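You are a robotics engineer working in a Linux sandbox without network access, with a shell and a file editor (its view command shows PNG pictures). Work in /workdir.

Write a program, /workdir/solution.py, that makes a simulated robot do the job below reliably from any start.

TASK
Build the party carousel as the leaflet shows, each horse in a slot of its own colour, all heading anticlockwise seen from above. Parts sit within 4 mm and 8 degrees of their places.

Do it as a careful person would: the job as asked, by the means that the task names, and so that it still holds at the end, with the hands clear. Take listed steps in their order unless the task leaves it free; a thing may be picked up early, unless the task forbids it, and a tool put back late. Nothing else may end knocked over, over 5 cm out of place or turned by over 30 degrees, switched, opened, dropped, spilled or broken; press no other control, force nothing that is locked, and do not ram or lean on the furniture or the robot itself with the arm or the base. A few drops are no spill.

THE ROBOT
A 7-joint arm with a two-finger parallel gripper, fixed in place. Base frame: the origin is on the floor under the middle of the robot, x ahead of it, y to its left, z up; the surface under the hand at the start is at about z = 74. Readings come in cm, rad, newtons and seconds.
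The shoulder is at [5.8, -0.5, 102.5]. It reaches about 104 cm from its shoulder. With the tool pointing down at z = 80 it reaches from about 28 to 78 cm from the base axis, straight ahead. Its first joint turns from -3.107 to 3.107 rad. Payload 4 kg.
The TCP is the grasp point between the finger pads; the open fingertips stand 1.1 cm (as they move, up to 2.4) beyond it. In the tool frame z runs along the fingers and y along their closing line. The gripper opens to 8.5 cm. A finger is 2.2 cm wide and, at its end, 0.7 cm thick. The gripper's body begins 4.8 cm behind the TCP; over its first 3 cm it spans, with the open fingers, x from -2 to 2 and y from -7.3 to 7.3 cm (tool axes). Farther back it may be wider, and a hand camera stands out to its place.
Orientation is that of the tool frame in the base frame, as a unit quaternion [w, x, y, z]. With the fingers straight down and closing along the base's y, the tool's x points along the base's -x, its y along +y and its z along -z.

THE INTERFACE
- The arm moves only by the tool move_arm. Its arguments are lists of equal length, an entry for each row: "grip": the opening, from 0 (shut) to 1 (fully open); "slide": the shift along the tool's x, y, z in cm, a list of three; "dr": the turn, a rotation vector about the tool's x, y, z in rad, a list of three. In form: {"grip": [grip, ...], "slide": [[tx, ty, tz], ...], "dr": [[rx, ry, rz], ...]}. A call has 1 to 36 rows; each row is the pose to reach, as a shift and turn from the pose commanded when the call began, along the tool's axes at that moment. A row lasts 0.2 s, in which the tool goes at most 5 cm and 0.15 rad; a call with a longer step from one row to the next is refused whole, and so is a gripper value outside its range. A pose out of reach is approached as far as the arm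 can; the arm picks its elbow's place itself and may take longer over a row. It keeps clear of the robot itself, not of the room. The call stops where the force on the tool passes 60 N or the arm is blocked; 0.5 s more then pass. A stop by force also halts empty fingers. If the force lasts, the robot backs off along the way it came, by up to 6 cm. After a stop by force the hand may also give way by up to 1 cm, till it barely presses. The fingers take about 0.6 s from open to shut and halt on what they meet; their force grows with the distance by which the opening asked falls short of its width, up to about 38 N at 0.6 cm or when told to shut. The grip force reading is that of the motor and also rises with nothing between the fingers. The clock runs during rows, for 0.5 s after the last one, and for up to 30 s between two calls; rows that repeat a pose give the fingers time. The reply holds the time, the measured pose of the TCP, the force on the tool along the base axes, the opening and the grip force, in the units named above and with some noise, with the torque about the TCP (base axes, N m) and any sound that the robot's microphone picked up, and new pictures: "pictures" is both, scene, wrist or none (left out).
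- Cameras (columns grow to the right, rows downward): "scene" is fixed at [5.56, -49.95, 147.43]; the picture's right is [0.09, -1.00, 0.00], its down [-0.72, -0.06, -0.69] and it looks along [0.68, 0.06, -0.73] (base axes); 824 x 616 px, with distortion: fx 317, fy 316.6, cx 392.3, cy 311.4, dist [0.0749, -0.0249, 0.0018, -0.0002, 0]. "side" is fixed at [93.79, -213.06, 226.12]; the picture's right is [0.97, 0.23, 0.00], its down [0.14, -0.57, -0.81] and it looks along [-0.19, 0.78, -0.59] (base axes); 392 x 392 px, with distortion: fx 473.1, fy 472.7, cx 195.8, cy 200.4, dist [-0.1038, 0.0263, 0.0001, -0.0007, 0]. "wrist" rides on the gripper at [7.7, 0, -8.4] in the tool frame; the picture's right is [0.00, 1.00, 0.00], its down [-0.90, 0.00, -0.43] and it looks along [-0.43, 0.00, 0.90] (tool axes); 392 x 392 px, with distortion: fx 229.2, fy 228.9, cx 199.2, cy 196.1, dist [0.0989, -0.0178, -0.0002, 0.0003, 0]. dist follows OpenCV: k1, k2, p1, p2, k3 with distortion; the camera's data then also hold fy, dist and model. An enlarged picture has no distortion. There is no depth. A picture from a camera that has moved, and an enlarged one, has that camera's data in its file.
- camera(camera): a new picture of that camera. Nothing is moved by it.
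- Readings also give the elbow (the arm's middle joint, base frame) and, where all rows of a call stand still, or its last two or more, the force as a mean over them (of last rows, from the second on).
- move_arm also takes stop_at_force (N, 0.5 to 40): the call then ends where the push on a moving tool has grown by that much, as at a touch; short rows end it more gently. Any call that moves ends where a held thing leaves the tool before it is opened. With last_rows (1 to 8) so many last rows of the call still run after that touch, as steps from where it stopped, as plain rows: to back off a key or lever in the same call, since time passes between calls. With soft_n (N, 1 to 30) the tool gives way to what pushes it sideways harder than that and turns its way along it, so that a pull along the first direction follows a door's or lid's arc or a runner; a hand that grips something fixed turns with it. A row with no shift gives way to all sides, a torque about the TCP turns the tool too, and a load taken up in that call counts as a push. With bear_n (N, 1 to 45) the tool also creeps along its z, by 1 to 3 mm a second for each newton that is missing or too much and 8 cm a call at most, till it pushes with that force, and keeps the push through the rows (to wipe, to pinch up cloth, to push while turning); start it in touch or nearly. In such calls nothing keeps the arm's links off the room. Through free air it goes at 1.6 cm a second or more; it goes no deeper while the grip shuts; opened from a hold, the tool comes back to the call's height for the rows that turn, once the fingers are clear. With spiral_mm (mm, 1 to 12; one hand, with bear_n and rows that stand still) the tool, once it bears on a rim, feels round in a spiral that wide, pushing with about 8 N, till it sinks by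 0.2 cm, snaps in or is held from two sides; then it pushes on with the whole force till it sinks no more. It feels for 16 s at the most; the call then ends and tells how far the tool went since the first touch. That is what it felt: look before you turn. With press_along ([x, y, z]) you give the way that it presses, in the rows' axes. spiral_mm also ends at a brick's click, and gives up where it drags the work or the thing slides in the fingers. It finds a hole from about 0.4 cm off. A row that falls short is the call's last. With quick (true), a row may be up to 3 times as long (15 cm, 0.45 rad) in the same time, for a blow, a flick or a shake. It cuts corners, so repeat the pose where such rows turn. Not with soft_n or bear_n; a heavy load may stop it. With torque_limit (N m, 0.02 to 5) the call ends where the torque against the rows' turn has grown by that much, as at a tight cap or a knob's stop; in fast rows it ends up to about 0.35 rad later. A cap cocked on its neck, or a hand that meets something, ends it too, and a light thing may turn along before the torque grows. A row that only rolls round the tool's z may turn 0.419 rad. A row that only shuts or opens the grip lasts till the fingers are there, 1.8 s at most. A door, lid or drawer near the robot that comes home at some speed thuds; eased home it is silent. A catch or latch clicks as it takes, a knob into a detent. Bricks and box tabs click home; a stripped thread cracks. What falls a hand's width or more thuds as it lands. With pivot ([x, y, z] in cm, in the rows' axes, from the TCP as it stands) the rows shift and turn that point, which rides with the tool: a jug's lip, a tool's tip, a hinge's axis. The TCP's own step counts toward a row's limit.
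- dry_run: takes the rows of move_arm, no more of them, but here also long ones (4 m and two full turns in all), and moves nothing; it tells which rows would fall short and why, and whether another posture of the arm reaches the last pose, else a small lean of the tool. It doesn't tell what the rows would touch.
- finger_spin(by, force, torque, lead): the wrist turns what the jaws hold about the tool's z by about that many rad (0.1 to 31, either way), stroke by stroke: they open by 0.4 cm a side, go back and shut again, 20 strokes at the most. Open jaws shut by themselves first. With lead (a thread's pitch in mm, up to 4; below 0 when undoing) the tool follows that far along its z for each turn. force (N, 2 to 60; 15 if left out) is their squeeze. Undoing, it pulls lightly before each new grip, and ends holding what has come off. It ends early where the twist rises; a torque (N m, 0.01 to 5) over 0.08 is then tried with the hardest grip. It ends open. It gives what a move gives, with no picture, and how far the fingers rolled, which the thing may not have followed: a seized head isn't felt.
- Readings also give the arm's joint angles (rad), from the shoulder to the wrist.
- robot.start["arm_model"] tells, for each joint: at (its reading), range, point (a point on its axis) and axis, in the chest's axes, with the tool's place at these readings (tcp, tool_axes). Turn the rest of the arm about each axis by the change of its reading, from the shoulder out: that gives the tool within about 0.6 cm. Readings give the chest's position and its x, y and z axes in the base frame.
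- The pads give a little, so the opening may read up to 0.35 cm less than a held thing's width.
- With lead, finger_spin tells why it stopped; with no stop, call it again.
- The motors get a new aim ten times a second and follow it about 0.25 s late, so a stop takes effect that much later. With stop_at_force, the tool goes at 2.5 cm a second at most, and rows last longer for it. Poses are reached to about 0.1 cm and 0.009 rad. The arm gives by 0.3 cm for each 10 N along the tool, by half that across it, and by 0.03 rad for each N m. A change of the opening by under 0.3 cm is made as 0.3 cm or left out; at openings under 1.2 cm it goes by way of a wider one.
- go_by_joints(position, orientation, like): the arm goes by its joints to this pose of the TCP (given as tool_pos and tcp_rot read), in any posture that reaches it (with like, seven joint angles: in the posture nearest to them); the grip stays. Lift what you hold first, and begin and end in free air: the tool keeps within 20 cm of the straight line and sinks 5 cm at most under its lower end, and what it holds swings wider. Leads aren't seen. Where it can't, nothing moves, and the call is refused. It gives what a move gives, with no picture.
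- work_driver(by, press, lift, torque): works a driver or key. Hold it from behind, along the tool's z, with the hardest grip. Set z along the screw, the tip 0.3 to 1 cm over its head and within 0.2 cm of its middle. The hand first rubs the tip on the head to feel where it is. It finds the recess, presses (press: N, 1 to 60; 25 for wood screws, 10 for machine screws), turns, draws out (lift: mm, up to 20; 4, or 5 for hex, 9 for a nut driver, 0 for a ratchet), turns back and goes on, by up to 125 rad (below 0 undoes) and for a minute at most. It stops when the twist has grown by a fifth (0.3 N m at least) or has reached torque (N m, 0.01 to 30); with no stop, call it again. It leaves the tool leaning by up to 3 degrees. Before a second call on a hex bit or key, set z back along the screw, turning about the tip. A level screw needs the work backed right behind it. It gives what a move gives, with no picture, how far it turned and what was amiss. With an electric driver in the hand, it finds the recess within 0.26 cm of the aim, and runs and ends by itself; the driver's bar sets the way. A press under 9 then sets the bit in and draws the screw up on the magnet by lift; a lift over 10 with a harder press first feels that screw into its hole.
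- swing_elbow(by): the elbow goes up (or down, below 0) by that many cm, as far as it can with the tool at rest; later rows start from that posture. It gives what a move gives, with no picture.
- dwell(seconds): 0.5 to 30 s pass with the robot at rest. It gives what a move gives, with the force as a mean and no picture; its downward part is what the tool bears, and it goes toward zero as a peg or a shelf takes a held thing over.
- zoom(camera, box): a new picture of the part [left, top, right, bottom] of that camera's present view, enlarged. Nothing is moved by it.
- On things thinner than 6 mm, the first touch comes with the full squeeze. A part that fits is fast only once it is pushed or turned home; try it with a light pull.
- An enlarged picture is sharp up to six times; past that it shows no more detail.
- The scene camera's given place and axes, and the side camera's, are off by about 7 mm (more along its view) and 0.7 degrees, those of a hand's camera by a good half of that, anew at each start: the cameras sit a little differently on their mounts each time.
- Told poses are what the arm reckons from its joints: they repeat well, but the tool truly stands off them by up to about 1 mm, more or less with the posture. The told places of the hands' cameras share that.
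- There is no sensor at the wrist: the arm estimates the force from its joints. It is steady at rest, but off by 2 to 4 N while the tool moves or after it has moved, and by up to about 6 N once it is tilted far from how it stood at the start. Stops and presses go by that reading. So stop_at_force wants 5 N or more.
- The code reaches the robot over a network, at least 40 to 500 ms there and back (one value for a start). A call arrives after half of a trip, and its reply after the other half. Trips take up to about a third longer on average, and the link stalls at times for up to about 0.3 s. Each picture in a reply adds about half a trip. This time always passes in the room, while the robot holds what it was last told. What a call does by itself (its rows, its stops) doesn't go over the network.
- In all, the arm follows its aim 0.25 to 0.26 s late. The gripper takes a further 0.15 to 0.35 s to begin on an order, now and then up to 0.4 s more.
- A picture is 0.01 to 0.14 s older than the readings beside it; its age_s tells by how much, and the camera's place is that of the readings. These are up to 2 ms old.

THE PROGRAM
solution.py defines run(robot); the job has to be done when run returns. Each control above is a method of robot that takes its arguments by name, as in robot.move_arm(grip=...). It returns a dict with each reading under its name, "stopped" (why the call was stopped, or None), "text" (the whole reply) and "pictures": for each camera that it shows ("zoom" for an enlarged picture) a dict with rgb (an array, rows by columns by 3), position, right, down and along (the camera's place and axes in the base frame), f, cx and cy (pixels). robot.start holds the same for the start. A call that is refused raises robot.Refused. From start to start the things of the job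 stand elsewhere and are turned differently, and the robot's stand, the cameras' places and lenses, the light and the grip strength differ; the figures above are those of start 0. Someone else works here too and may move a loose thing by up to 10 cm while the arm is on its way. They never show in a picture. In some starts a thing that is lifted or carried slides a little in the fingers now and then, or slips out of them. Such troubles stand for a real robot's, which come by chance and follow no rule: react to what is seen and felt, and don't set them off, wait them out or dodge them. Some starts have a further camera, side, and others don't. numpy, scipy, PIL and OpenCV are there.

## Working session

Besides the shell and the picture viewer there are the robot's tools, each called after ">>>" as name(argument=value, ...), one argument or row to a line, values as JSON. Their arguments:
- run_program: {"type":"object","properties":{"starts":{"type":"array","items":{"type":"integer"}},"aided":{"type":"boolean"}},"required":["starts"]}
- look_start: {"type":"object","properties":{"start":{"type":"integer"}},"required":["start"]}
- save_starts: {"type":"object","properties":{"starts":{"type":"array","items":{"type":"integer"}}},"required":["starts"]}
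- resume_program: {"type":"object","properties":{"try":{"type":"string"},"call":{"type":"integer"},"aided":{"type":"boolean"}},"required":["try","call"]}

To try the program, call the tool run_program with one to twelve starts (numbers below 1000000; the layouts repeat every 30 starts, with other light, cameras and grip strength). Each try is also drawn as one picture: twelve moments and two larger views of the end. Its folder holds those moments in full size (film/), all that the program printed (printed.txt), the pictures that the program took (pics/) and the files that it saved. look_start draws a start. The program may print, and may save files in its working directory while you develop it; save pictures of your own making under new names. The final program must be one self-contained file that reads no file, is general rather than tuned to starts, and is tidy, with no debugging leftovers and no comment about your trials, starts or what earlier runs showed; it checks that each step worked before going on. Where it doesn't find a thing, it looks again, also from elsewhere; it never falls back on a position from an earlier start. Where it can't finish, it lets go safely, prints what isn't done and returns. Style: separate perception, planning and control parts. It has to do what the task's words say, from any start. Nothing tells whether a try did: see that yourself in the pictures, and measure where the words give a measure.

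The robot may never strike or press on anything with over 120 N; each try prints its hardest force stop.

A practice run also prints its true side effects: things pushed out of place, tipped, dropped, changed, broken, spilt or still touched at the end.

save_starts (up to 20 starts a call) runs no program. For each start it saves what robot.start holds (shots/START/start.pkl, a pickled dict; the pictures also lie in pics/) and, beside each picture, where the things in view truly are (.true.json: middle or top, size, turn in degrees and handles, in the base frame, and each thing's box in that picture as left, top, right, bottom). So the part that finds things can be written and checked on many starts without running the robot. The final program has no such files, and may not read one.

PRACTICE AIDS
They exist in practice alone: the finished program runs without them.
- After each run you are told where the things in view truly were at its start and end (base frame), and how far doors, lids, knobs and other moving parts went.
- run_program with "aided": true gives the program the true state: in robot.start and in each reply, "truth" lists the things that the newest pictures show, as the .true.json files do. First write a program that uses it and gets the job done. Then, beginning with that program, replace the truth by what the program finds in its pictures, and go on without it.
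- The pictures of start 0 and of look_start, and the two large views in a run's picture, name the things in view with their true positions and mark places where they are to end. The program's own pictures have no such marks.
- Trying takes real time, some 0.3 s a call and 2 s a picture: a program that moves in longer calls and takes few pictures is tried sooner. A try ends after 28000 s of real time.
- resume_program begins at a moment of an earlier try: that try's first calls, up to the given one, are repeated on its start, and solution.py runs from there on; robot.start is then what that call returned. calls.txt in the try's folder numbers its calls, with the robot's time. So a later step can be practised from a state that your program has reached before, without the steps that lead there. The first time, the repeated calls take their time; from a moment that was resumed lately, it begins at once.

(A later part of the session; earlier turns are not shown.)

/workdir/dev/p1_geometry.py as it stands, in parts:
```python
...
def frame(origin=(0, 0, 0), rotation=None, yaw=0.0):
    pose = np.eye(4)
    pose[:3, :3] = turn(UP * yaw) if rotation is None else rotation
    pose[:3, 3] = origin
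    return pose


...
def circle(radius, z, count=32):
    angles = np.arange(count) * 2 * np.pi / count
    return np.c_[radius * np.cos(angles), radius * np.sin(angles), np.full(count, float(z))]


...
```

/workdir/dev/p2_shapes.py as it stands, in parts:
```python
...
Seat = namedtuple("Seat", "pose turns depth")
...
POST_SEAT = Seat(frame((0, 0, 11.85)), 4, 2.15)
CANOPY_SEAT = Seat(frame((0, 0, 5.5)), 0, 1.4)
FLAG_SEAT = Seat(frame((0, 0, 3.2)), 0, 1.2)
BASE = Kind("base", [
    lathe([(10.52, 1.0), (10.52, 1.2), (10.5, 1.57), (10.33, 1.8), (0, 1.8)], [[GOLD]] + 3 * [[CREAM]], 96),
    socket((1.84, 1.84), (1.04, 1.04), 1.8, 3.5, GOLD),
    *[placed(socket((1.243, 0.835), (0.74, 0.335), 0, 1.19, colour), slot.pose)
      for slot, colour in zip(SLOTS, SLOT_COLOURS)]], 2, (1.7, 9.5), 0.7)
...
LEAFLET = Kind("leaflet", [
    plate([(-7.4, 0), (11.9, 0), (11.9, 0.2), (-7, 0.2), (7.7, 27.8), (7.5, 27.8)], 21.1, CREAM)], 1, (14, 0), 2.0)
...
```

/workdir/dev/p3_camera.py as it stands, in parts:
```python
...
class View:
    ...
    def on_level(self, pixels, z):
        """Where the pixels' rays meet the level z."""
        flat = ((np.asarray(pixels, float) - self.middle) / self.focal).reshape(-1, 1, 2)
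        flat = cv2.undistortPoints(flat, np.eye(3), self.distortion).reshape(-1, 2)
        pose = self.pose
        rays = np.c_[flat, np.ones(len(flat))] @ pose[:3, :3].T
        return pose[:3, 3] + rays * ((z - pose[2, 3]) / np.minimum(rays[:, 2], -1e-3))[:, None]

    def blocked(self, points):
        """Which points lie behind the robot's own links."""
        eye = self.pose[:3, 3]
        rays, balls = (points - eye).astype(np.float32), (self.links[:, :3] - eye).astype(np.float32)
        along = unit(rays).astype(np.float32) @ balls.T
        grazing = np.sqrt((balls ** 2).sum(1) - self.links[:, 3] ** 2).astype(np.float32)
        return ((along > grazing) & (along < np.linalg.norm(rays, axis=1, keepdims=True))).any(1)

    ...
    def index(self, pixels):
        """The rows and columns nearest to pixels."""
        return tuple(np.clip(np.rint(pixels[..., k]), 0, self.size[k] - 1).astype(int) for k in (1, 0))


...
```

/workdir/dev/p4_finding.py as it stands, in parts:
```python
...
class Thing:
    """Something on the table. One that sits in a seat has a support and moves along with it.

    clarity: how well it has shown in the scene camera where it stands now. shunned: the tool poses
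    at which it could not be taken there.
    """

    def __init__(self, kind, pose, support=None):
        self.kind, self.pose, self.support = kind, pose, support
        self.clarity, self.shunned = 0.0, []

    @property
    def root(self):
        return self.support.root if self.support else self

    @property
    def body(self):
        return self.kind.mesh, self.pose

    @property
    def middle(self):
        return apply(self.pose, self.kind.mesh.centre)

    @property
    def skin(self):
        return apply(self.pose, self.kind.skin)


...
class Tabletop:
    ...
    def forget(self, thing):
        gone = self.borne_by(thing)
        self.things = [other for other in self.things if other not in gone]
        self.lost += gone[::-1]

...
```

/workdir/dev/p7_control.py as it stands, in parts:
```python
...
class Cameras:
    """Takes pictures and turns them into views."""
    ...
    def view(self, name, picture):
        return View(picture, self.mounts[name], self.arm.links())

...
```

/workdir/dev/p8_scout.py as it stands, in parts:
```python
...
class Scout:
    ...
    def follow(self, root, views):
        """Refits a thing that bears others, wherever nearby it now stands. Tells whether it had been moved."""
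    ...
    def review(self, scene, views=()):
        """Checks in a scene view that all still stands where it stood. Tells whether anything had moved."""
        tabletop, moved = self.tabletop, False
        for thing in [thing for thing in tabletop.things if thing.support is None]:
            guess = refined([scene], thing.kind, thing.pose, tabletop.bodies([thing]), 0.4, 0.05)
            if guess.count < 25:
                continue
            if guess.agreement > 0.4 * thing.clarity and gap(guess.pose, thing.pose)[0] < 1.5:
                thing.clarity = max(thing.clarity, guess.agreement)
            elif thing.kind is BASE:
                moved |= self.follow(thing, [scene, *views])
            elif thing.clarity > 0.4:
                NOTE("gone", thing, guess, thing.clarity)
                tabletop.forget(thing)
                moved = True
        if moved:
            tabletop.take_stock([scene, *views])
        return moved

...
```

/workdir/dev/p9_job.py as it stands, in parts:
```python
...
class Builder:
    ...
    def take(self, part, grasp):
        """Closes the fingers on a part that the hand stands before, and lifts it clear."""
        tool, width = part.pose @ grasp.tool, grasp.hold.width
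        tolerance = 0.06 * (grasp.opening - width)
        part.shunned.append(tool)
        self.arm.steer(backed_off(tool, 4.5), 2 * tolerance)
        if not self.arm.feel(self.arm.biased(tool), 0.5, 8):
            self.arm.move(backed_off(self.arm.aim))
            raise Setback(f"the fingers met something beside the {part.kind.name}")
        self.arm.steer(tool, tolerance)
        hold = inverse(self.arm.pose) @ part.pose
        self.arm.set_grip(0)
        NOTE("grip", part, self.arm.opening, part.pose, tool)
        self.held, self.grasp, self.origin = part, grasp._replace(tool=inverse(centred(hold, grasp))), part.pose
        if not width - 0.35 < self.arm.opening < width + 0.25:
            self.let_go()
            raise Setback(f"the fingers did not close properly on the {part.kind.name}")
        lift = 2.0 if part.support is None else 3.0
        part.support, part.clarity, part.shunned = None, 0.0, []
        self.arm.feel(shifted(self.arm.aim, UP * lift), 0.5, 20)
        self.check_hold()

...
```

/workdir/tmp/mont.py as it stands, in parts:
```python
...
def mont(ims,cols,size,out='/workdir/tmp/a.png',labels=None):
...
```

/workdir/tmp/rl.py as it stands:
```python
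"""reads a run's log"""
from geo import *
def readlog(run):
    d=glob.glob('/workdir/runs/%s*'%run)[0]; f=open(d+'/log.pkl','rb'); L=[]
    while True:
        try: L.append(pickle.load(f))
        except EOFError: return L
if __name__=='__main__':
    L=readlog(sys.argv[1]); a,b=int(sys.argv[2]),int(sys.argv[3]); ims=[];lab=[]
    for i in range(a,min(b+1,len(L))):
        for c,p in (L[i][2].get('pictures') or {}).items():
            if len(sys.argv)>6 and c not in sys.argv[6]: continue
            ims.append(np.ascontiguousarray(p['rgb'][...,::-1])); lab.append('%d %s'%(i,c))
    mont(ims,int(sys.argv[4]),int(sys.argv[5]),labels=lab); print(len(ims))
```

View /workdir/runs/013_start0/film.png

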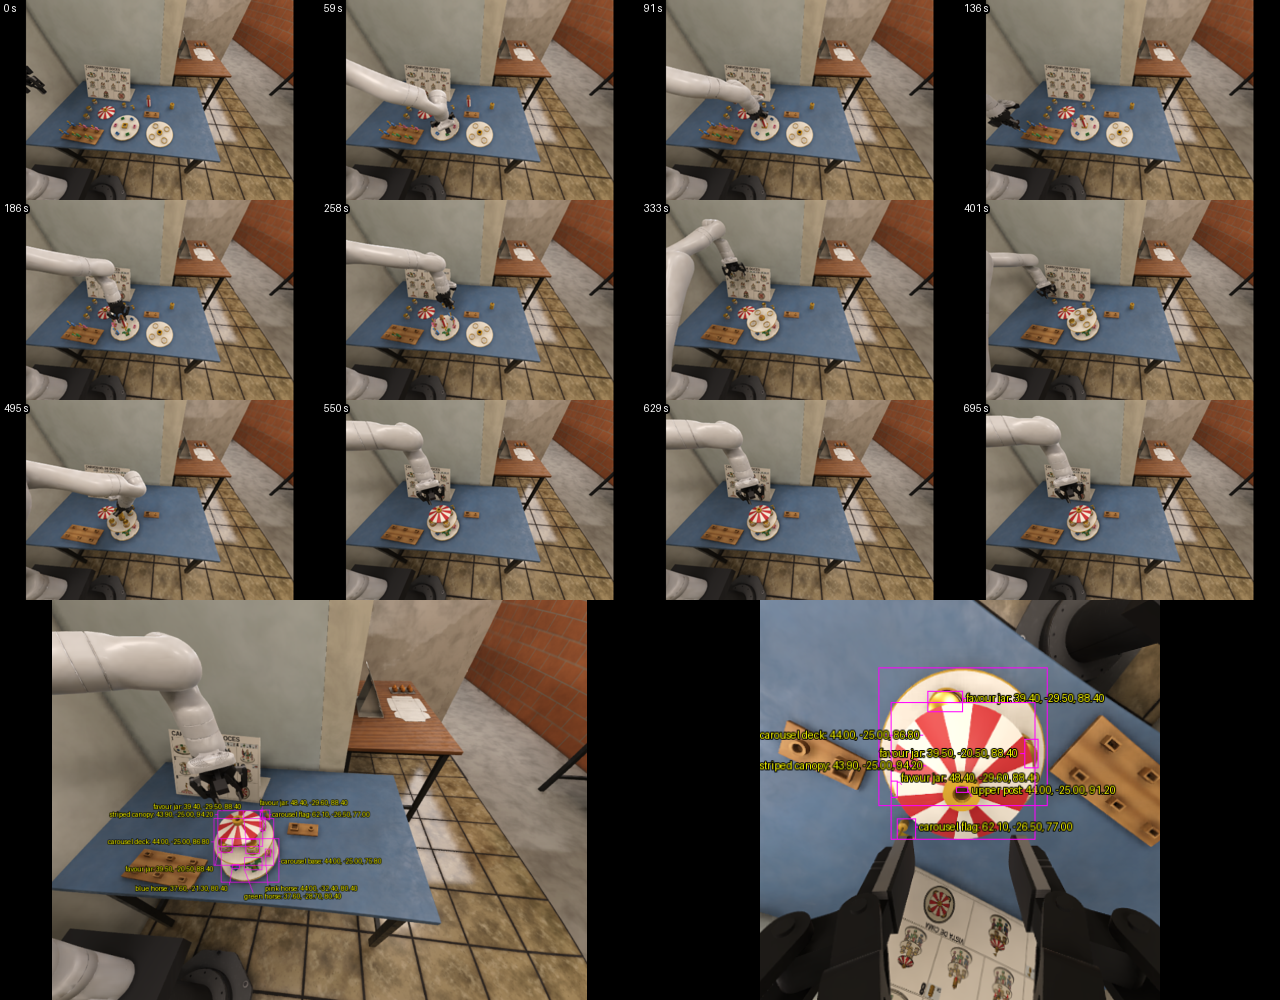

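```bash
cd /workdir; cat > tmp/v1.py <<'E'
from rl import *
L=readlog(sys.argv[1]); ims=[]
class R: start=L[0][2]
a=Arm(R); C=Cameras(R,a)
for i in map(int,sys.argv[2:]):
    a.reading=[l[2] for l in L[:i+1] if 'tool_pos' in l[2]][-1]
    v=C.view('scene',L[i][2]['pictures']['scene']); im=v.rgb[...,::-1].astype(np.uint8).copy()
    yy,xx=np.mgrid[0:616:6,0:824:6]; px=np.c_[xx.ravel(),yy.ravel()]
    b=v.blocked(v.on_level(px,74))
    for x,y in px[b]: cv2.circle(im,(int(x),int(y)),1,(0,0,255),-1)
    ims.append(im); print(a.reading['elbow'],a.reading['joint angles'])
mont(ims,len(ims),620)
E
python3 tmp/v1.py 013_start0 178 287; sed -n 1,30p tmp/mont.py
```

```text
[27.6, -26.08, 127.5] [-0.864, 0.932, 0.241, 1.059, -0.206, 1.168, -2.257]
[29.9, -28.79, 121.61] [-0.864, 1.101, -0.222, 0.81, 0.283, 0.721, -0.134]
import sys,cv2,numpy as np,glob
def mont(ims,cols,size,out='/workdir/tmp/a.png',labels=None):
    L=[]
    for i,im in enumerate(ims):
        s=size/max(im.shape[:2]); im=cv2.resize(im,None,fx=s,fy=s,interpolation=cv2.INTER_AREA if s<1 else cv2.INTER_CUBIC)
        c=np.zeros((size,size,3),np.uint8); c[:im.shape[0],:im.shape[1]]=im[:size,:size]
        if labels: cv2.putText(c,str(labels[i]),(3,14),0,0.5,(0,255,255),1)
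        L.append(c)
    while len(L)%cols: L.append(L[0]*0)
    m=np.vstack([np.hstack(L[i:i+cols]) for i in range(0,len(L),cols)])
    keep=m.any(axis=(1,2)); cv2.imwrite(out,m[keep])
if __name__=='__main__':
    run=glob.glob('/workdir/runs/%s*'%sys.argv[1])[0]; ids=[]
    for a in sys.argv[4:]:
        if '-' in a: x,y=a.split('-'); ids+=range(int(x),int(y)+1)
        else: ids.append(int(a))
    fs=[f for i in ids for f in sorted(glob.glob(run+'/pics/%03d_*.png'%i))]
    mont([cv2.imread(f) for f in fs],int(sys.argv[2]),int(sys.argv[3]),labels=[f.split('/')[-1][:-4] for f in fs])
```

View /workdir/tmp/a.png

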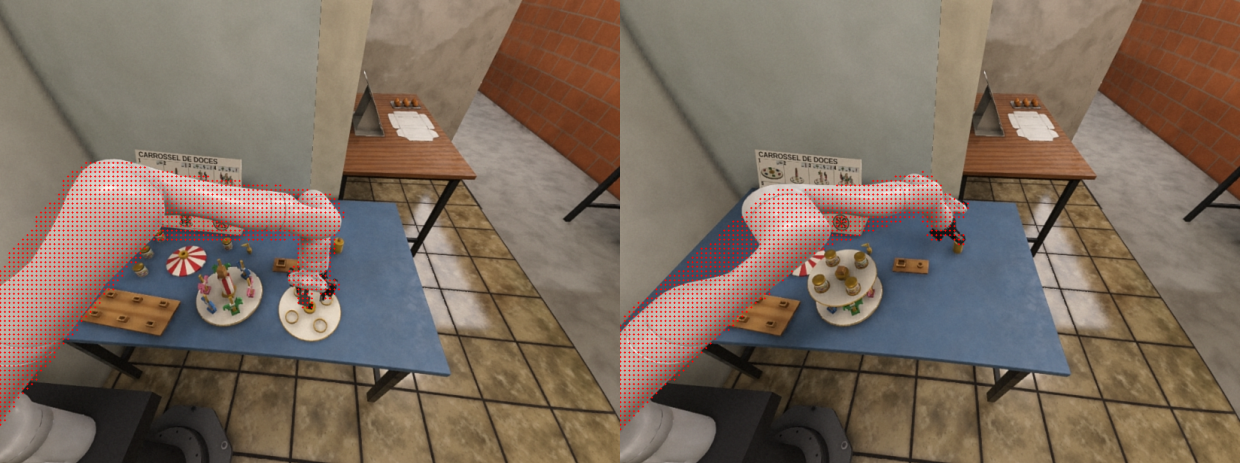

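```bash
cd /workdir; python3 - <<'E'
p='dev/p2_shapes.py'; s=open(p).read()
s=s.replace("CANOPY_SEAT = Seat(frame((0, 0, 5.5)), 0, 1.4)","CANOPY_SEAT = Seat(frame((0, 0, 4.25)), 0, 1.5)")
open(p,'w').write(s)
p='dev/p8_scout.py'; s=open(p).read()
old=s[s.index('            if guess.count < 25:'):s.index('        if moved:\n')]
new='''            if guess.count < max(25, 0.6 * thing.extent):
                continue
            if guess.agreement > 0.4 * thing.clarity and gap(guess.pose, thing.pose)[0] < 1.5:
                thing.clarity, thing.extent = max(thing.clarity, guess.agreement), max(thing.extent, guess.count)
            elif thing.kind in (BASE, LEAFLET):
                moved |= self.follow(thing, [scene, *views])
            elif thing.clarity > 0.4:
                NOTE("gone", thing, guess, thing.clarity)
                tabletop.forget(thing)
                moved = True
'''
s=s.replace(old,new); open(p,'w').write(s)
p='dev/p4_finding.py'; s=open(p).read()
s=s.replace('''    clarity: how well it has shown in the scene camera where it stands now. shunned: the tool poses
    at which it could not be taken there.
''','''    clarity and extent: how well, and with how many edge points, it has shown in the scene camera
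    where it stands now. shunned: the tool poses at which it could not be taken there.
''').replace("self.clarity, self.shunned = 0.0, []\n","self.clarity, self.extent, self.shunned = 0.0, 0, []\n")
open(p,'w').write(s)
p='dev/p9_job.py'; s=open(p).read()
s=s.replace("part.support, part.clarity, part.shunned = None, 0.0, []","part.support, part.clarity, part.extent, part.shunned = None, 0.0, 0, []")
open(p,'w').write(s)
E
cat > tmp/n.py <<'E'
"""summary of the notes of a run: only what is unusual"""
import sys,glob,re
for d in sorted(glob.glob('/workdir/runs/%s*'%sys.argv[1])):
    try: L=open(d+'/notes.txt').read().split('\n')
    except FileNotFoundError: continue
    print('==',d.split('/')[-1],'seated',sum(' seated ' in l for l in L),'lowerings',sum(' before ' in l for l in L),[l for l in L if l.startswith('#')][-1].split(' ')[:3])
    for l in L:
        a=[float(x) for x in re.findall(r'<(\d\.\d\d) n',l)]; w=l.split(' ')
        if len(w)<4 or not l.startswith('#'): continue
        odd=w[3] in('STOP','gone','found','PRINT','EXC','dropped') or (w[3]=='stock' and len(l.split())>4) or (a and a[0]<0.42)
        if w[3]=='follow' and int(w[0][1:])>30: odd=True
        if w[3]=='measure':
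            v=[float(x) for x in re.findall(r'\[([^\]]*)\]',l)[0].split()]
            odd|=max(map(abs,v[:3]))>0.35 or max(map(abs,v[3:]))>2.5 or (len(a)>1 and a[1]<0.35)
        if odd: print('  ',re.sub(r' +',' ',l)[:200])
E
python3 tmp/n.py 013_start2 | head
```

```text
== 013_start2 seated 20 lowerings 20 ['#419', 't661', 'c48']
   #252 t436 c32 measure jar <0.41 n340 [-0.1 0.15 0.27 -0.38 -0.72 0. ]> <0.70 n216 [ 0.06 -0.04 0. 0. 0. -0.04]>
   #301 t518 c37 PRINT Another go: the canopy does not sit properly.
   #311 t530 c38 measure canopy <0.85 n551 [-0.03 -0.25 -0.77 -1.78 0.94 0.51]> <0.55 n135 [ 0.03 -0.01 -0. 0. 0. -0.36]>
   #323 t545 c39 PRINT Another go: the canopy does not sit properly.
   #334 t557 c40 measure canopy <0.84 n544 [-0.06 -0.25 -0.84 -2.08 1.15 0.41]> <0.53 n138 [-0.01 -0.01 -0.01 0. 0. 0.52]>
   #342 t568 c40 PRINT Another go: the canopy does not sit properly.
   #352 t579 c41 measure canopy <0.85 n551 [-0.07 -0.29 -0.88 -2.12 1.29 0.49]> <0.63 n137 [-0.01 0.02 -0. 0. 0. 0.13]>
   #364 t594 c42 PRINT Another go: the canopy does not sit properly.
   #374 t605 c43 measure canopy <0.85 n551 [-0.05 -0.33 -0.91 -2.13 0.95 0.44]> <0.55 n137 [ 0.01 0. -0. 0. 0. 0.29]>
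```

>>> run_program(
  starts=[4,5,6,7,9,13,14,16,17,18],
  aided=true,
)

```text
start 4: the program ran to its end; ended at 583 s after 327 calls; force stops 0; side effects: none; picture: runs/014_start4/film.png
truly, at the start (base frame, cm): carousel base middle [48.8, 27.6, 75.8], turned -45.0 degrees; pink horse middle [26.2, 45.5, 79.6], turned -46.0 degrees; blue horse middle [15.4, 47.5, 79.6], turned -46.0 degrees; green horse middle [27.9, 34.5, 79.6], turned -46.0 degrees; pink horse middle [32.5, 39.0, 79.6], turned -46.0 degrees; blue horse middle [20.0, 51.9, 79.6], turned -46.0 degrees; green horse middle [21.6, 41.0, 79.6], turned -46.0 degrees; striped column middle [64.0, 36.3, 81.0], turned -160.0 degrees; carousel deck middle [62.1, 7.7, 74.9], turned -39.0 degrees; favour jar middle [33.2, 61.1, 76.1], turned 165.0 degrees; favour jar middle [26.4, 64.9, 76.1], turned -88.0 degrees; favour jar middle [11.9, 57.9, 76.1], turned -9.0 degrees; favour jar middle [27.6, 55.8, 76.1], turned 132.0 degrees; upper post middle [85.1, 27.3, 77.4], turned -56.0 degrees; striped canopy middle [41.0, 49.4, 76.2], turned -25.0 degrees; carousel flag middle [82.6, 12.2, 77.0], turned -1.0 degrees
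truly, at the end (base frame, cm): carousel base middle [48.8, 27.6, 75.8], turned -45.0 degrees; pink horse middle [54.0, 22.3, 80.4], turned 45.0 degrees; blue horse middle [41.7, 25.7, 80.4], turned -75.0 degrees; green horse middle [46.9, 20.4, 80.4], turned -15.0 degrees; pink horse middle [43.5, 32.8, 80.4], turned -135.0 degrees; blue horse middle [56.0, 29.5, 80.4], turned 105.0 degrees; green horse middle [50.7, 34.7, 80.4], turned 165.0 degrees; striped column middle [48.8, 27.6, 82.8], turned -135.0 degrees; carousel deck middle [48.8, 27.6, 86.8], turned 45.0 degrees; favour jar middle [48.7, 21.3, 88.4], turned 117.0 degrees; favour jar middle [48.8, 34.1, 88.4], turned -119.0 degrees; favour jar middle [42.4, 27.7, 88.4], turned -53.0 degrees; favour jar middle [55.2, 27.5, 88.4], turned 87.0 degrees; upper post middle [48.8, 27.6, 91.2], turned -135.0 degrees; striped canopy middle [48.8, 27.6, 94.2], turned -45.0 degrees; carousel flag middle [49.5, 27.0, 98.2], turned -43.0 degrees

start 5: the program ran to its end; ended at 824 s after 480 calls; force stops 0; side effects: none; picture: runs/014_start5/film.png
truly, at the start (base frame, cm): carousel base middle [58.1, 14.5, 75.8], turned -47.0 degrees; pink horse middle [37.3, 30.6, 79.6], turned -46.0 degrees; blue horse middle [26.4, 32.6, 79.6], turned -46.0 degrees; green horse middle [38.9, 19.6, 79.6], turned -46.0 degrees; pink horse middle [43.5, 24.1, 79.6], turned -46.0 degrees; blue horse middle [31.1, 37.0, 79.6], turned -46.0 degrees; green horse middle [32.7, 26.1, 79.6], turned -46.0 degrees; striped column middle [66.7, 36.3, 81.0], turned 69.0 degrees; carousel deck middle [75.0, -6.3, 74.9], turned -44.0 degrees; favour jar middle [26.2, 59.6, 76.1], turned 5.0 degrees;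 favour jar middle [37.4, 45.8, 76.1], turned 51.0 degrees; favour jar middle [31.5, 52.3, 76.1], turned 16.0 degrees; favour jar middle [40.9, 56.7, 76.1], turned -37.0 degrees; upper post middle [94.1, 9.3, 77.4], turned -95.0 degrees; striped canopy middle [51.7, 37.7, 76.2], turned -47.0 degrees; carousel flag middle [74.3, 21.9, 77.0], turned -113.0 degrees
truly, at the end (base frame, cm): carousel base middle [58.1, 14.5, 75.8], turned -47.0 degrees; pink horse middle [53.1, 19.9, 80.4], turned -137.0 degrees; blue horse middle [50.9, 12.9, 80.4], turned -77.0 degrees; green horse middle [60.3, 21.5, 80.4], turned 163.0 degrees; pink horse middle [62.9, 9.2, 80.4], turned 43.0 degrees; blue horse middle [65.3, 16.1, 80.4], turned 102.0 degrees; green horse middle [55.9, 7.4, 80.4], turned -18.0 degrees; striped column middle [58.1, 14.5, 82.8], turned 132.0 degrees; carousel deck middle [58.1, 14.5, 86.8], turned -48.0 degrees; favour jar middle [51.8, 14.9, 88.4], turned -43.0 degrees; favour jar middle [58.6, 20.9, 88.4], turned 23.0 degrees; favour jar middle [57.8, 8.1, 88.4], turned -33.0 degrees; favour jar middle [64.5, 14.1, 88.4], turned -85.0 degrees; upper post middle [58.1, 14.5, 91.2], turned -138.0 degrees; striped canopy middle [58.2, 14.5, 94.2], turned -93.0 degrees; carousel flag middle [17.0, 51.0, 77.0], turned 0.0 degrees
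Another go: the fingers did not close properly on the deck.
Another go: the deck was not where it had been.
Another go: no room for the hand where the flag is to go.
Another go: no room for the hand where the flag is to go.
Another go: no room for the hand where the flag is to go.
Another go: no room for the hand where the flag is to go.
Another go: no room for the hand where the flag is to go.
Another go: no room for the hand where the flag is to go.
Another go: no room for the hand where the flag is to go.
Traceback (most recent call last):
  File "/workdir/tmp/harness.py", line 31, in go
    try: (main or lib.run)(ROBOT)
         ~~~~~~~~~~~~~~~~~^^^^^^^
  File "/workdir/dev/p9_job.py", line 260, in run
    Builder(robot).build()
    ~~~~~~~~~~~~~~~~~~~~^^
  File "/workdir/dev/p9_job.py", line 255, in build
    self.install(FLAG, canopy, FLAG_SEAT)
    ~~~~~~~~~~~~^^^^^^^^^^^^^^^^^^^^^^^^^
  File "/workdir/dev/p9_job.py", line 241, in install
    raise Setback(f"the {kind.name} could not be put in place")
lib.Setback: the flag could not be put in place

start 6: the program ran to its end; ended at 582 s after 352 calls; force stops 0; side effects: none; picture: runs/014_start6/film.png
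truly, at the start (base frame, cm): carousel base middle [55.0, -23.7, 75.8], turned 177.0 degrees; pink horse middle [37.3, 1.4, 79.6], turned -90.0 degrees; blue horse middle [30.9, 10.3, 79.6], turned -90.0 degrees; green horse middle [30.9, -7.7, 79.6], turned -90.0 degrees; pink horse middle [37.3, -7.6, 79.6], turned -90.0 degrees; blue horse middle [37.3, 10.4, 79.6], turned -90.0 degrees; green horse middle [30.9, 1.3, 79.6], turned -90.0 degrees; striped column middle [57.1, -60.0, 81.0], turned -155.0 degrees; carousel deck middle [40.0, -58.8, 74.9], turned 167.0 degrees; favour jar middle [46.7, 20.0, 76.1], turned 173.0 degrees; favour jar middle [33.0, 21.4, 76.1], turned -48.0 degrees; favour jar middle [45.2, 13.3, 76.1], turned 62.0 degrees; favour jar middle [58.8, 15.6, 76.1], turned -163.0 degrees; upper post middle [33.8, -41.3, 77.4], turned 176.0 degrees; striped canopy middle [54.9, -3.3, 76.2], turned -98.0 degrees; carousel flag middle [33.9, -27.8, 77.0], turned -69.0 degrees
truly, at the end (base frame, cm): carousel base middle [55.0, -23.7, 75.8], turned 177.0 degrees; pink horse middle [47.6, -23.3, 80.4], turned -93.0 degrees; blue horse middle [51.0, -29.9, 80.4], turned -33.0 degrees; green horse middle [51.7, -17.1, 80.4], turned -153.0 degrees; pink horse middle [62.4, -24.1, 80.4], turned 88.0 degrees; blue horse middle [59.0, -17.5, 80.4], turned 147.0 degrees; green horse middle [58.4, -30.3, 80.4], turned 27.0 degrees; striped column middle [55.0, -23.7, 82.8], turned -94.0 degrees; carousel deck middle [55.0, -23.8, 86.8], turned 176.0 degrees; favour jar middle [50.2, -27.9, 88.4], turned 110.0 degrees; favour jar middle [50.8, -18.9, 88.4], turned -52.0 degrees; favour jar middle [59.1, -28.6, 88.4], turned 59.0 degrees; favour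 jar middle [59.7, -19.6, 88.4], turned 164.0 degrees; upper post middle [55.0, -23.8, 91.2], turned -93.0 degrees; striped canopy middle [55.0, -23.7, 94.2], turned -138.0 degrees; carousel flag middle [55.9, -23.8, 98.2], turned -4.0 degrees

start 7: the program ran to its end; ended at 563 s after 323 calls; force stops 0; side effects: none; picture: runs/014_start7/film.png
truly, at the start (base frame, cm): carousel base middle [43.8, 10.9, 75.8], turned -89.0 degrees; pink horse middle [38.2, 36.5, 79.6], turned -89.0 degrees; blue horse middle [31.7, 45.4, 79.6], turned -89.0 degrees; green horse middle [31.9, 27.4, 79.6], turned -89.0 degrees; pink horse middle [38.3, 27.5, 79.6], turned -89.0 degrees; blue horse middle [38.1, 45.5, 79.6], turned -89.0 degrees; green horse middle [31.8, 36.4, 79.6], turned -89.0 degrees; striped column middle [35.1, -4.4, 81.0], turned -107.0 degrees; carousel deck middle [39.7, -25.7, 74.9], turned -105.0 degrees; favour jar middle [50.6, 57.2, 76.1], turned -3.0 degrees; favour jar middle [60.3, 44.4, 76.1], turned 149.0 degrees; favour jar middle [61.9, 18.7, 76.1], turned 7.0 degrees; favour jar middle [39.3, 56.4, 76.1], turned -174.0 degrees; upper post middle [61.4, -34.7, 77.4], turned 50.0 degrees; striped canopy middle [54.9, 32.1, 76.2], turned -83.0 degrees; carousel flag middle [77.8, -15.2, 77.0], turned 36.0 degrees
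truly, at the end (base frame, cm): carousel base middle [43.8, 10.9, 75.8], turned -89.0 degrees; pink horse middle [44.0, 3.5, 80.4], turned 1.0 degrees; blue horse middle [37.4, 14.5, 80.4], turned -119.0 degrees; green horse middle [37.5, 7.1, 80.4], turned -59.0 degrees; pink horse middle [43.7, 18.3, 80.4], turned -179.0 degrees; green horse middle [50.2, 14.8, 80.4], turned 120.0 degrees; striped column middle [43.8, 10.9, 82.8], turned -89.0 degrees; carousel deck middle [43.8, 10.9, 86.8], turned -89.0 degrees; favour jar middle [48.3, 15.7, 88.4], turned -33.0 degrees; favour jar middle [39.4, 6.5, 88.4], turned 133.0 degrees; favour jar middle [39.3, 15.4, 88.4], turned 9.0 degrees; favour jar middle [48.4, 6.5, 88.4], turned 142.0 degrees; upper post middle [43.8, 11.0, 91.2], turned 90.0 degrees; striped canopy middle [43.9, 11.0, 94.2], turned -89.0 degrees; carousel flag middle [43.9, 11.9, 98.2], turned 91.0 degrees; column holder middle [57.5, -9.0, 75.1], turned -90.0 degrees

start 9: the program ran to its end; ended at 603 s after 337 calls; force stops 0; side effects: none; picture: runs/014_start9/film.png
truly, at the start (base frame, cm): carousel base middle [39.5, -10.9, 75.8], turned 85.0 degrees; pink horse middle [39.0, 18.7, 79.6], turned -93.0 degrees; blue horse middle [33.0, 28.0, 79.6], turned -93.0 degrees; green horse middle [32.1, 10.0, 79.6], turned -93.0 degrees; pink horse middle [38.5, 9.7, 79.6], turned -93.0 degrees; blue horse middle [39.4, 27.7, 79.6], turned -93.0 degrees; green horse middle [32.6, 19.0, 79.6], turned -93.0 degrees; striped column middle [62.7, -17.5, 81.0], turned 57.0 degrees; carousel deck middle [39.9, -35.4, 74.9], turned -83.0 degrees; favour jar middle [55.4, -18.1, 76.1], turned 151.0 degrees; favour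 jar middle [49.1, 38.0, 76.1], turned 11.0 degrees; favour jar middle [59.8, -7.4, 76.1], turned 54.0 degrees; favour jar middle [52.9, 26.4, 76.1], turned 180.0 degrees; upper post middle [60.3, -39.1, 77.4], turned -166.0 degrees; striped canopy middle [55.7, 13.3, 76.2], turned -107.0 degrees; carousel flag middle [69.1, -26.6, 77.0], turned -110.0 degrees
truly, at the end (base frame, cm): carousel base middle [39.5, -10.9, 75.8], turned 85.0 degrees; pink horse middle [38.8, -18.2, 80.4], turned -5.0 degrees; blue horse middle [33.5, -6.6, 80.4], turned -126.0 degrees; green horse middle [32.8, -14.0, 80.4], turned -65.0 degrees; pink horse middle [40.2, -3.5, 80.4], turned 174.0 degrees; blue horse middle [45.3, -15.0, 80.4], turned 55.0 degrees; green horse middle [46.3, -7.8, 80.4], turned 115.0 degrees; striped column middle [39.5, -10.9, 82.8], turned 85.0 degrees; carousel deck middle [39.5, -10.9, 86.8], turned -5.0 degrees; favour jar middle [35.5, -6.0, 88.4], turned 162.0 degrees; favour jar middle [44.4, -6.9, 88.4], turned -39.0 degrees; favour jar middle [34.6, -14.9, 88.4], turned 33.0 degrees; favour jar middle [43.5, -15.7, 88.4], turned 131.0 degrees; upper post middle [39.6, -10.8, 91.2], turned 175.0 degrees; striped canopy middle [39.6, -10.8, 94.2], turned -140.0 degrees; carousel flag middle [39.5, -11.7, 98.2], turned -95.0 degrees

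start 13: the program ran to its end; ended at 595 s after 338 calls; force stops 0; side effects: none; picture: runs/014_start13/film.png
truly, at the start (base frame, cm): carousel base middle [48.8, 27.6, 75.8], turned -45.0 degrees; pink horse middle [28.2, 42.6, 79.6], turned -47.0 degrees; blue horse middle [17.4, 44.9, 79.6], turned -47.0 degrees; green horse middle [29.6, 31.7, 79.6], turned -47.0 degrees; pink horse middle [34.3, 36.0, 79.6], turned -47.0 degrees; blue horse middle [22.1, 49.2, 79.6], turned -47.0 degrees; green horse middle [23.5, 38.3, 79.6], turned -47.0 degrees; striped column middle [66.3, 37.2, 81.0], turned -144.0 degrees; carousel deck middle [64.5, 3.8, 74.9], turned -70.0 degrees; favour jar middle [25.7, 60.8, 76.1], turned 33.0 degrees; favour jar middle [24.1, 67.5, 76.1], turned 71.0 degrees; favour jar middle [36.6, 60.0, 76.1], turned 119.0 degrees; favour jar middle [54.9, 45.8, 76.1], turned -22.0 degrees; upper post middle [90.8, 19.6, 77.4], turned -53.0 degrees; striped canopy middle [42.2, 50.7, 76.2], turned -44.0 degrees; carousel flag middle [62.1, 34.1, 77.0], turned -18.0 degrees
truly, at the end (base frame, cm): carousel base middle [48.8, 27.6, 75.8], turned -45.0 degrees; pink horse middle [43.8, 32.6, 80.4], turned -135.0 degrees; green horse middle [50.7, 34.7, 80.4], turned 165.0 degrees; carousel deck middle [48.8, 27.6, 86.8], turned -45.0 degrees; favour jar middle [48.9, 34.0, 88.4], turned 9.0 degrees; favour jar middle [55.2, 27.6, 88.4], turned 93.0 degrees; favour jar middle [42.5, 27.8, 88.4], turned 107.0 degrees; favour jar middle [48.7, 21.3, 88.4], turned -38.0 degrees; striped canopy middle [48.8, 27.6, 94.2], turned -45.0 degrees; carousel flag middle [49.4, 27.0, 98.2], turned -45.0 degrees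; column holder middle [71.8, 23.7, 75.1], turned -45.0 degrees; horse holder middle [25.8, 40.5, 75.2], turned -47.0 degrees
Another go: the jar slipped out of the fingers.

start 14: the program ran to its end; ended at 845 s after 501 calls; force stops 0; side effects: none; picture: runs/014_start14/film.png
truly, at the start (base frame, cm): carousel base middle [54.3, 10.7, 75.8], turned 142.0 degrees; pink horse middle [34.9, 30.3, 79.6], turned -41.0 degrees; blue horse middle [23.9, 31.3, 79.6], turned -41.0 degrees; green horse middle [37.6, 19.6, 79.6], turned -41.0 degrees; pink horse middle [41.8, 24.5, 79.6], turned -41.0 degrees; blue horse middle [28.1, 36.2, 79.6], turned -41.0 degrees; green horse middle [30.8, 25.5, 79.6], turned -41.0 degrees; striped column middle [77.5, 28.1, 81.0], turned -80.0 degrees; carousel deck middle [74.1, -12.1, 74.9], turned -177.0 degrees; favour jar middle [41.2, 46.5, 76.1], turned -73.0 degrees; favour jar middle [25.6, 51.7, 76.1], turned -10.0 degrees; favour jar middle [64.5, 29.4, 76.1], turned -180.0 degrees; favour jar middle [32.2, 60.4, 76.1], turned -37.0 degrees; upper post middle [98.9, 2.2, 77.4], turned -166.0 degrees; striped canopy middle [50.0, 35.5, 76.2], turned -42.0 degrees; carousel flag middle [71.8, 20.7, 77.0], turned 18.0 degrees
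truly, at the end (base frame, cm): carousel base middle [54.3, 10.7, 75.8], turned 142.0 degrees; pink horse middle [48.5, 15.2, 80.4], turned -128.0 degrees; blue horse middle [47.2, 7.8, 80.4], turned -68.0 degrees; green horse middle [55.4, 18.0, 80.4], turned 172.0 degrees; blue horse middle [61.2, 13.5, 80.4], turned 111.0 degrees; striped column middle [54.3, 10.7, 82.8], turned -127.0 degrees; carousel deck middle [54.3, 10.7, 86.8], turned -128.0 degrees; favour jar middle [48.0, 10.0, 88.4], turned -65.0 degrees; favour jar middle [60.7, 11.7, 88.4], turned 172.0 degrees; favour jar middle [53.5, 17.2, 88.4], turned -72.0 degrees; striped canopy middle [54.4, 10.7, 94.2], turned -83.0 degrees; carousel flag middle [12.6, 48.7, 77.0], turned 46.0 degrees; horse holder middle [32.8, 27.9, 75.2], turned -41.0 degrees
Another go: the jar was not where it had been.
Another go: no room for the hand where the flag is to go.
Another go: no room for the hand where the flag is to go.
Another go: no room for the hand where the flag is to go.
Another go: no room for the hand where the flag is to go.
Another go: no room for the hand where the flag is to go.
Another go: no room for the hand where the flag is to go.
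Another go: no room for the hand where the flag is to go.
Traceback (most recent call last):
  File "/workdir/tmp/harness.py", line 31, in go
    try: (main or lib.run)(ROBOT)
         ~~~~~~~~~~~~~~~~~^^^^^^^
  File "/workdir/dev/p9_job.py", line 260, in run
    Builder(robot).build()
    ~~~~~~~~~~~~~~~~~~~~^^
  File "/workdir/dev/p9_job.py", line 255, in build
    self.install(FLAG, canopy, FLAG_SEAT)
    ~~~~~~~~~~~~^^^^^^^^^^^^^^^^^^^^^^^^^
  File "/workdir/dev/p9_job.py", line 241, in install
    raise Setback(f"the {kind.name} could not be put in place")
lib.Setback: the flag could not be put in place

start 16: the program ran to its end; ended at 677 s after 348 calls; force stops 0; side effects: none; picture: runs/014_start16/film.png
truly, at the start (base frame, cm): carousel base middle [52.3, 17.0, 75.8], turned -45.0 degrees; pink horse middle [30.5, 34.0, 79.6], turned -45.0 degrees; blue horse middle [19.6, 35.8, 79.6], turned -45.0 degrees; green horse middle [32.4, 23.1, 79.6], turned -45.0 degrees; pink horse middle [36.9, 27.7, 79.6], turned -45.0 degrees; blue horse middle [24.1, 40.3, 79.6], turned -45.0 degrees; green horse middle [26.0, 29.5, 79.6], turned -45.0 degrees; striped column middle [83.4, 17.3, 81.0], turned 53.0 degrees; carousel deck middle [66.9, -6.3, 74.9], turned -155.0 degrees; favour jar middle [66.6, 30.9, 76.1], turned 7.0 degrees; favour jar middle [35.2, 44.9, 76.1], turned -53.0 degrees; favour jar middle [30.7, 49.3, 76.1], turned 67.0 degrees; favour jar middle [15.7, 51.4, 76.1], turned 4.0 degrees; upper post middle [84.7, 26.2, 77.4], turned 29.0 degrees; striped canopy middle [44.2, 37.8, 76.2], turned -45.0 degrees; carousel flag middle [67.1, 18.5, 74.7], turned -169.0 degrees
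truly, at the end (base frame, cm): carousel base middle [52.3, 17.0, 75.8], turned -45.0 degrees; blue horse middle [45.2, 15.1, 80.4], turned -75.0 degrees; pink horse middle [47.1, 22.2, 80.4], turned -135.0 degrees; green horse middle [54.2, 24.1, 80.4], turned 165.0 degrees; carousel deck middle [52.3, 17.0, 86.8], turned -135.0 degrees; favour jar middle [58.7, 17.0, 88.4], turned 9.0 degrees; favour jar middle [52.4, 10.6, 88.4], turned -97.0 degrees; favour jar middle [46.0, 17.0, 88.4], turned 24.0 degrees; favour jar middle [52.3, 23.4, 88.4], turned -54.0 degrees; upper post middle [52.3, 17.0, 91.2], turned -45.0 degrees; striped canopy middle [52.4, 17.0, 94.2], turned -45.0 degrees; carousel flag middle [51.7, 17.7, 98.2], turned 134.0 degrees; column holder middle [74.8, 9.9, 75.1], turned -45.0 degrees; horse holder middle [28.2, 31.7, 75.2], turned -45.0 degrees
Another go: no room for the hand where the flag is to go.

start 17: the program ran to its end; ended at 637 s after 328 calls; force stops 0; side effects: none; picture: runs/014_start17/film.png
truly, at the start (base frame, cm): carousel base middle [43.1, -14.5, 75.8], turned -89.0 degrees; pink horse middle [40.6, 12.1, 79.6], turned -84.0 degrees; blue horse middle [33.4, 20.4, 79.6], turned -84.0 degrees; green horse middle [35.1, 2.5, 79.6], turned -84.0 degrees; pink horse middle [41.5, 3.1, 79.6], turned -84.0 degrees; blue horse middle [39.8, 21.1, 79.6], turned -84.0 degrees; green horse middle [34.3, 11.5, 79.6], turned -84.0 degrees; striped column middle [55.4, -16.9, 75.8], turned -5.0 degrees; carousel deck middle [39.1, -45.1, 74.9], turned -38.0 degrees; favour jar middle [51.4, 25.8, 76.1], turned -41.0 degrees; favour jar middle [66.5, 23.0, 76.1], turned 123.0 degrees;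 favour jar middle [58.1, 20.9, 76.1], turned 108.0 degrees; favour jar middle [59.1, 31.6, 76.1], turned -106.0 degrees; upper post middle [69.6, -24.5, 77.4], turned 98.0 degrees; striped canopy middle [53.0, 5.5, 76.2], turned -90.0 degrees; carousel flag middle [47.7, -0.6, 74.6], turned 23.0 degrees
truly, at the end (base frame, cm): carousel base middle [43.1, -14.5, 75.8], turned -89.0 degrees; pink horse middle [43.3, -22.0, 80.4], turned 1.0 degrees; blue horse middle [36.6, -11.0, 80.4], turned -119.0 degrees; green horse middle [36.8, -18.4, 80.4], turned -59.0 degrees; carousel deck middle [43.1, -14.5, 86.8], turned 1.0 degrees; favour jar middle [38.6, -10.0, 88.4], turned -39.0 degrees; favour jar middle [47.8, -18.9, 88.4], turned 64.0 degrees; favour jar middle [38.7, -19.1, 88.4], turned -162.0 degrees; upper post middle [43.1, -14.5, 91.2], turned -179.0 degrees; striped canopy middle [43.1, -14.5, 94.2], turned -133.0 degrees; carousel flag middle [44.0, -14.5, 98.2], turned 1.0 degrees; horse holder middle [37.4, 11.8, 75.2], turned -85.0 degrees; column holder middle [57.5, -34.0, 75.1], turned -90.0 degrees

start 18: the program ran to its end; ended at 700 s after 421 calls; force stops 0; side effects: none; picture: runs/014_start18/film.png
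truly, at the start (base frame, cm): carousel base middle [45.1, 19.5, 75.8], turned -130.0 degrees; pink horse middle [21.9, 40.5, 79.6], turned -44.0 degrees; blue horse middle [11.0, 42.2, 79.6], turned -44.0 degrees; green horse middle [23.8, 29.6, 79.6], turned -44.0 degrees; pink horse middle [28.3, 34.2, 79.6], turned -44.0 degrees; blue horse middle [15.4, 46.8, 79.6], turned -44.0 degrees; green horse middle [17.4, 35.9, 79.6], turned -44.0 degrees; striped column middle [56.9, 31.1, 81.0], turned 103.0 degrees; carousel deck middle [62.7, -2.9, 74.9], turned -84.0 degrees; favour jar middle [2.6, 49.5, 76.1], turned 51.0 degrees; favour jar middle [18.4, 67.5, 76.1], turned -15.0 degrees; favour jar middle [18.4, 55.4, 76.1], turned 97.0 degrees; favour jar middle [26.4, 62.5, 76.1], turned 134.0 degrees; upper post middle [73.6, 19.5, 77.4], turned -39.0 degrees; striped canopy middle [34.0, 47.5, 76.2], turned 163.0 degrees; carousel flag middle [68.9, 23.2, 74.7], turned -36.0 degrees
truly, at the end (base frame, cm): carousel base middle [45.1, 19.5, 75.8], turned -130.0 degrees; pink horse middle [40.4, 13.9, 80.4], turned -40.0 degrees; blue horse middle [42.6, 26.5, 80.4], turned -160.0 degrees; green horse middle [37.9, 20.8, 80.4], turned -100.0 degrees; pink horse middle [49.9, 25.2, 80.4], turned 140.0 degrees; green horse middle [52.4, 18.2, 80.4], turned 80.0 degrees; striped column middle [45.1, 19.5, 82.8], turned 141.0 degrees; carousel deck middle [45.1, 19.5, 86.8], turned -37.0 degrees; favour jar middle [44.2, 26.0, 88.4], turned -17.0 degrees; favour jar middle [51.6, 20.5, 88.4], turned -67.0 degrees; favour jar middle [46.1, 13.2, 88.4], turned 30.0 degrees; favour jar middle [38.9, 18.8, 88.4], turned 117.0 degrees; upper post middle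 [45.1, 19.5, 91.2], turned 142.0 degrees; striped canopy middle [45.2, 19.5, 94.2], turned 143.0 degrees; carousel flag middle [45.7, 20.1, 98.2], turned 53.0 degrees; horse holder middle [19.6, 38.2, 75.2], turned -44.0 degrees
Another go: no room for the hand where the jar is to go.
Another go: the jar does not go home.
```

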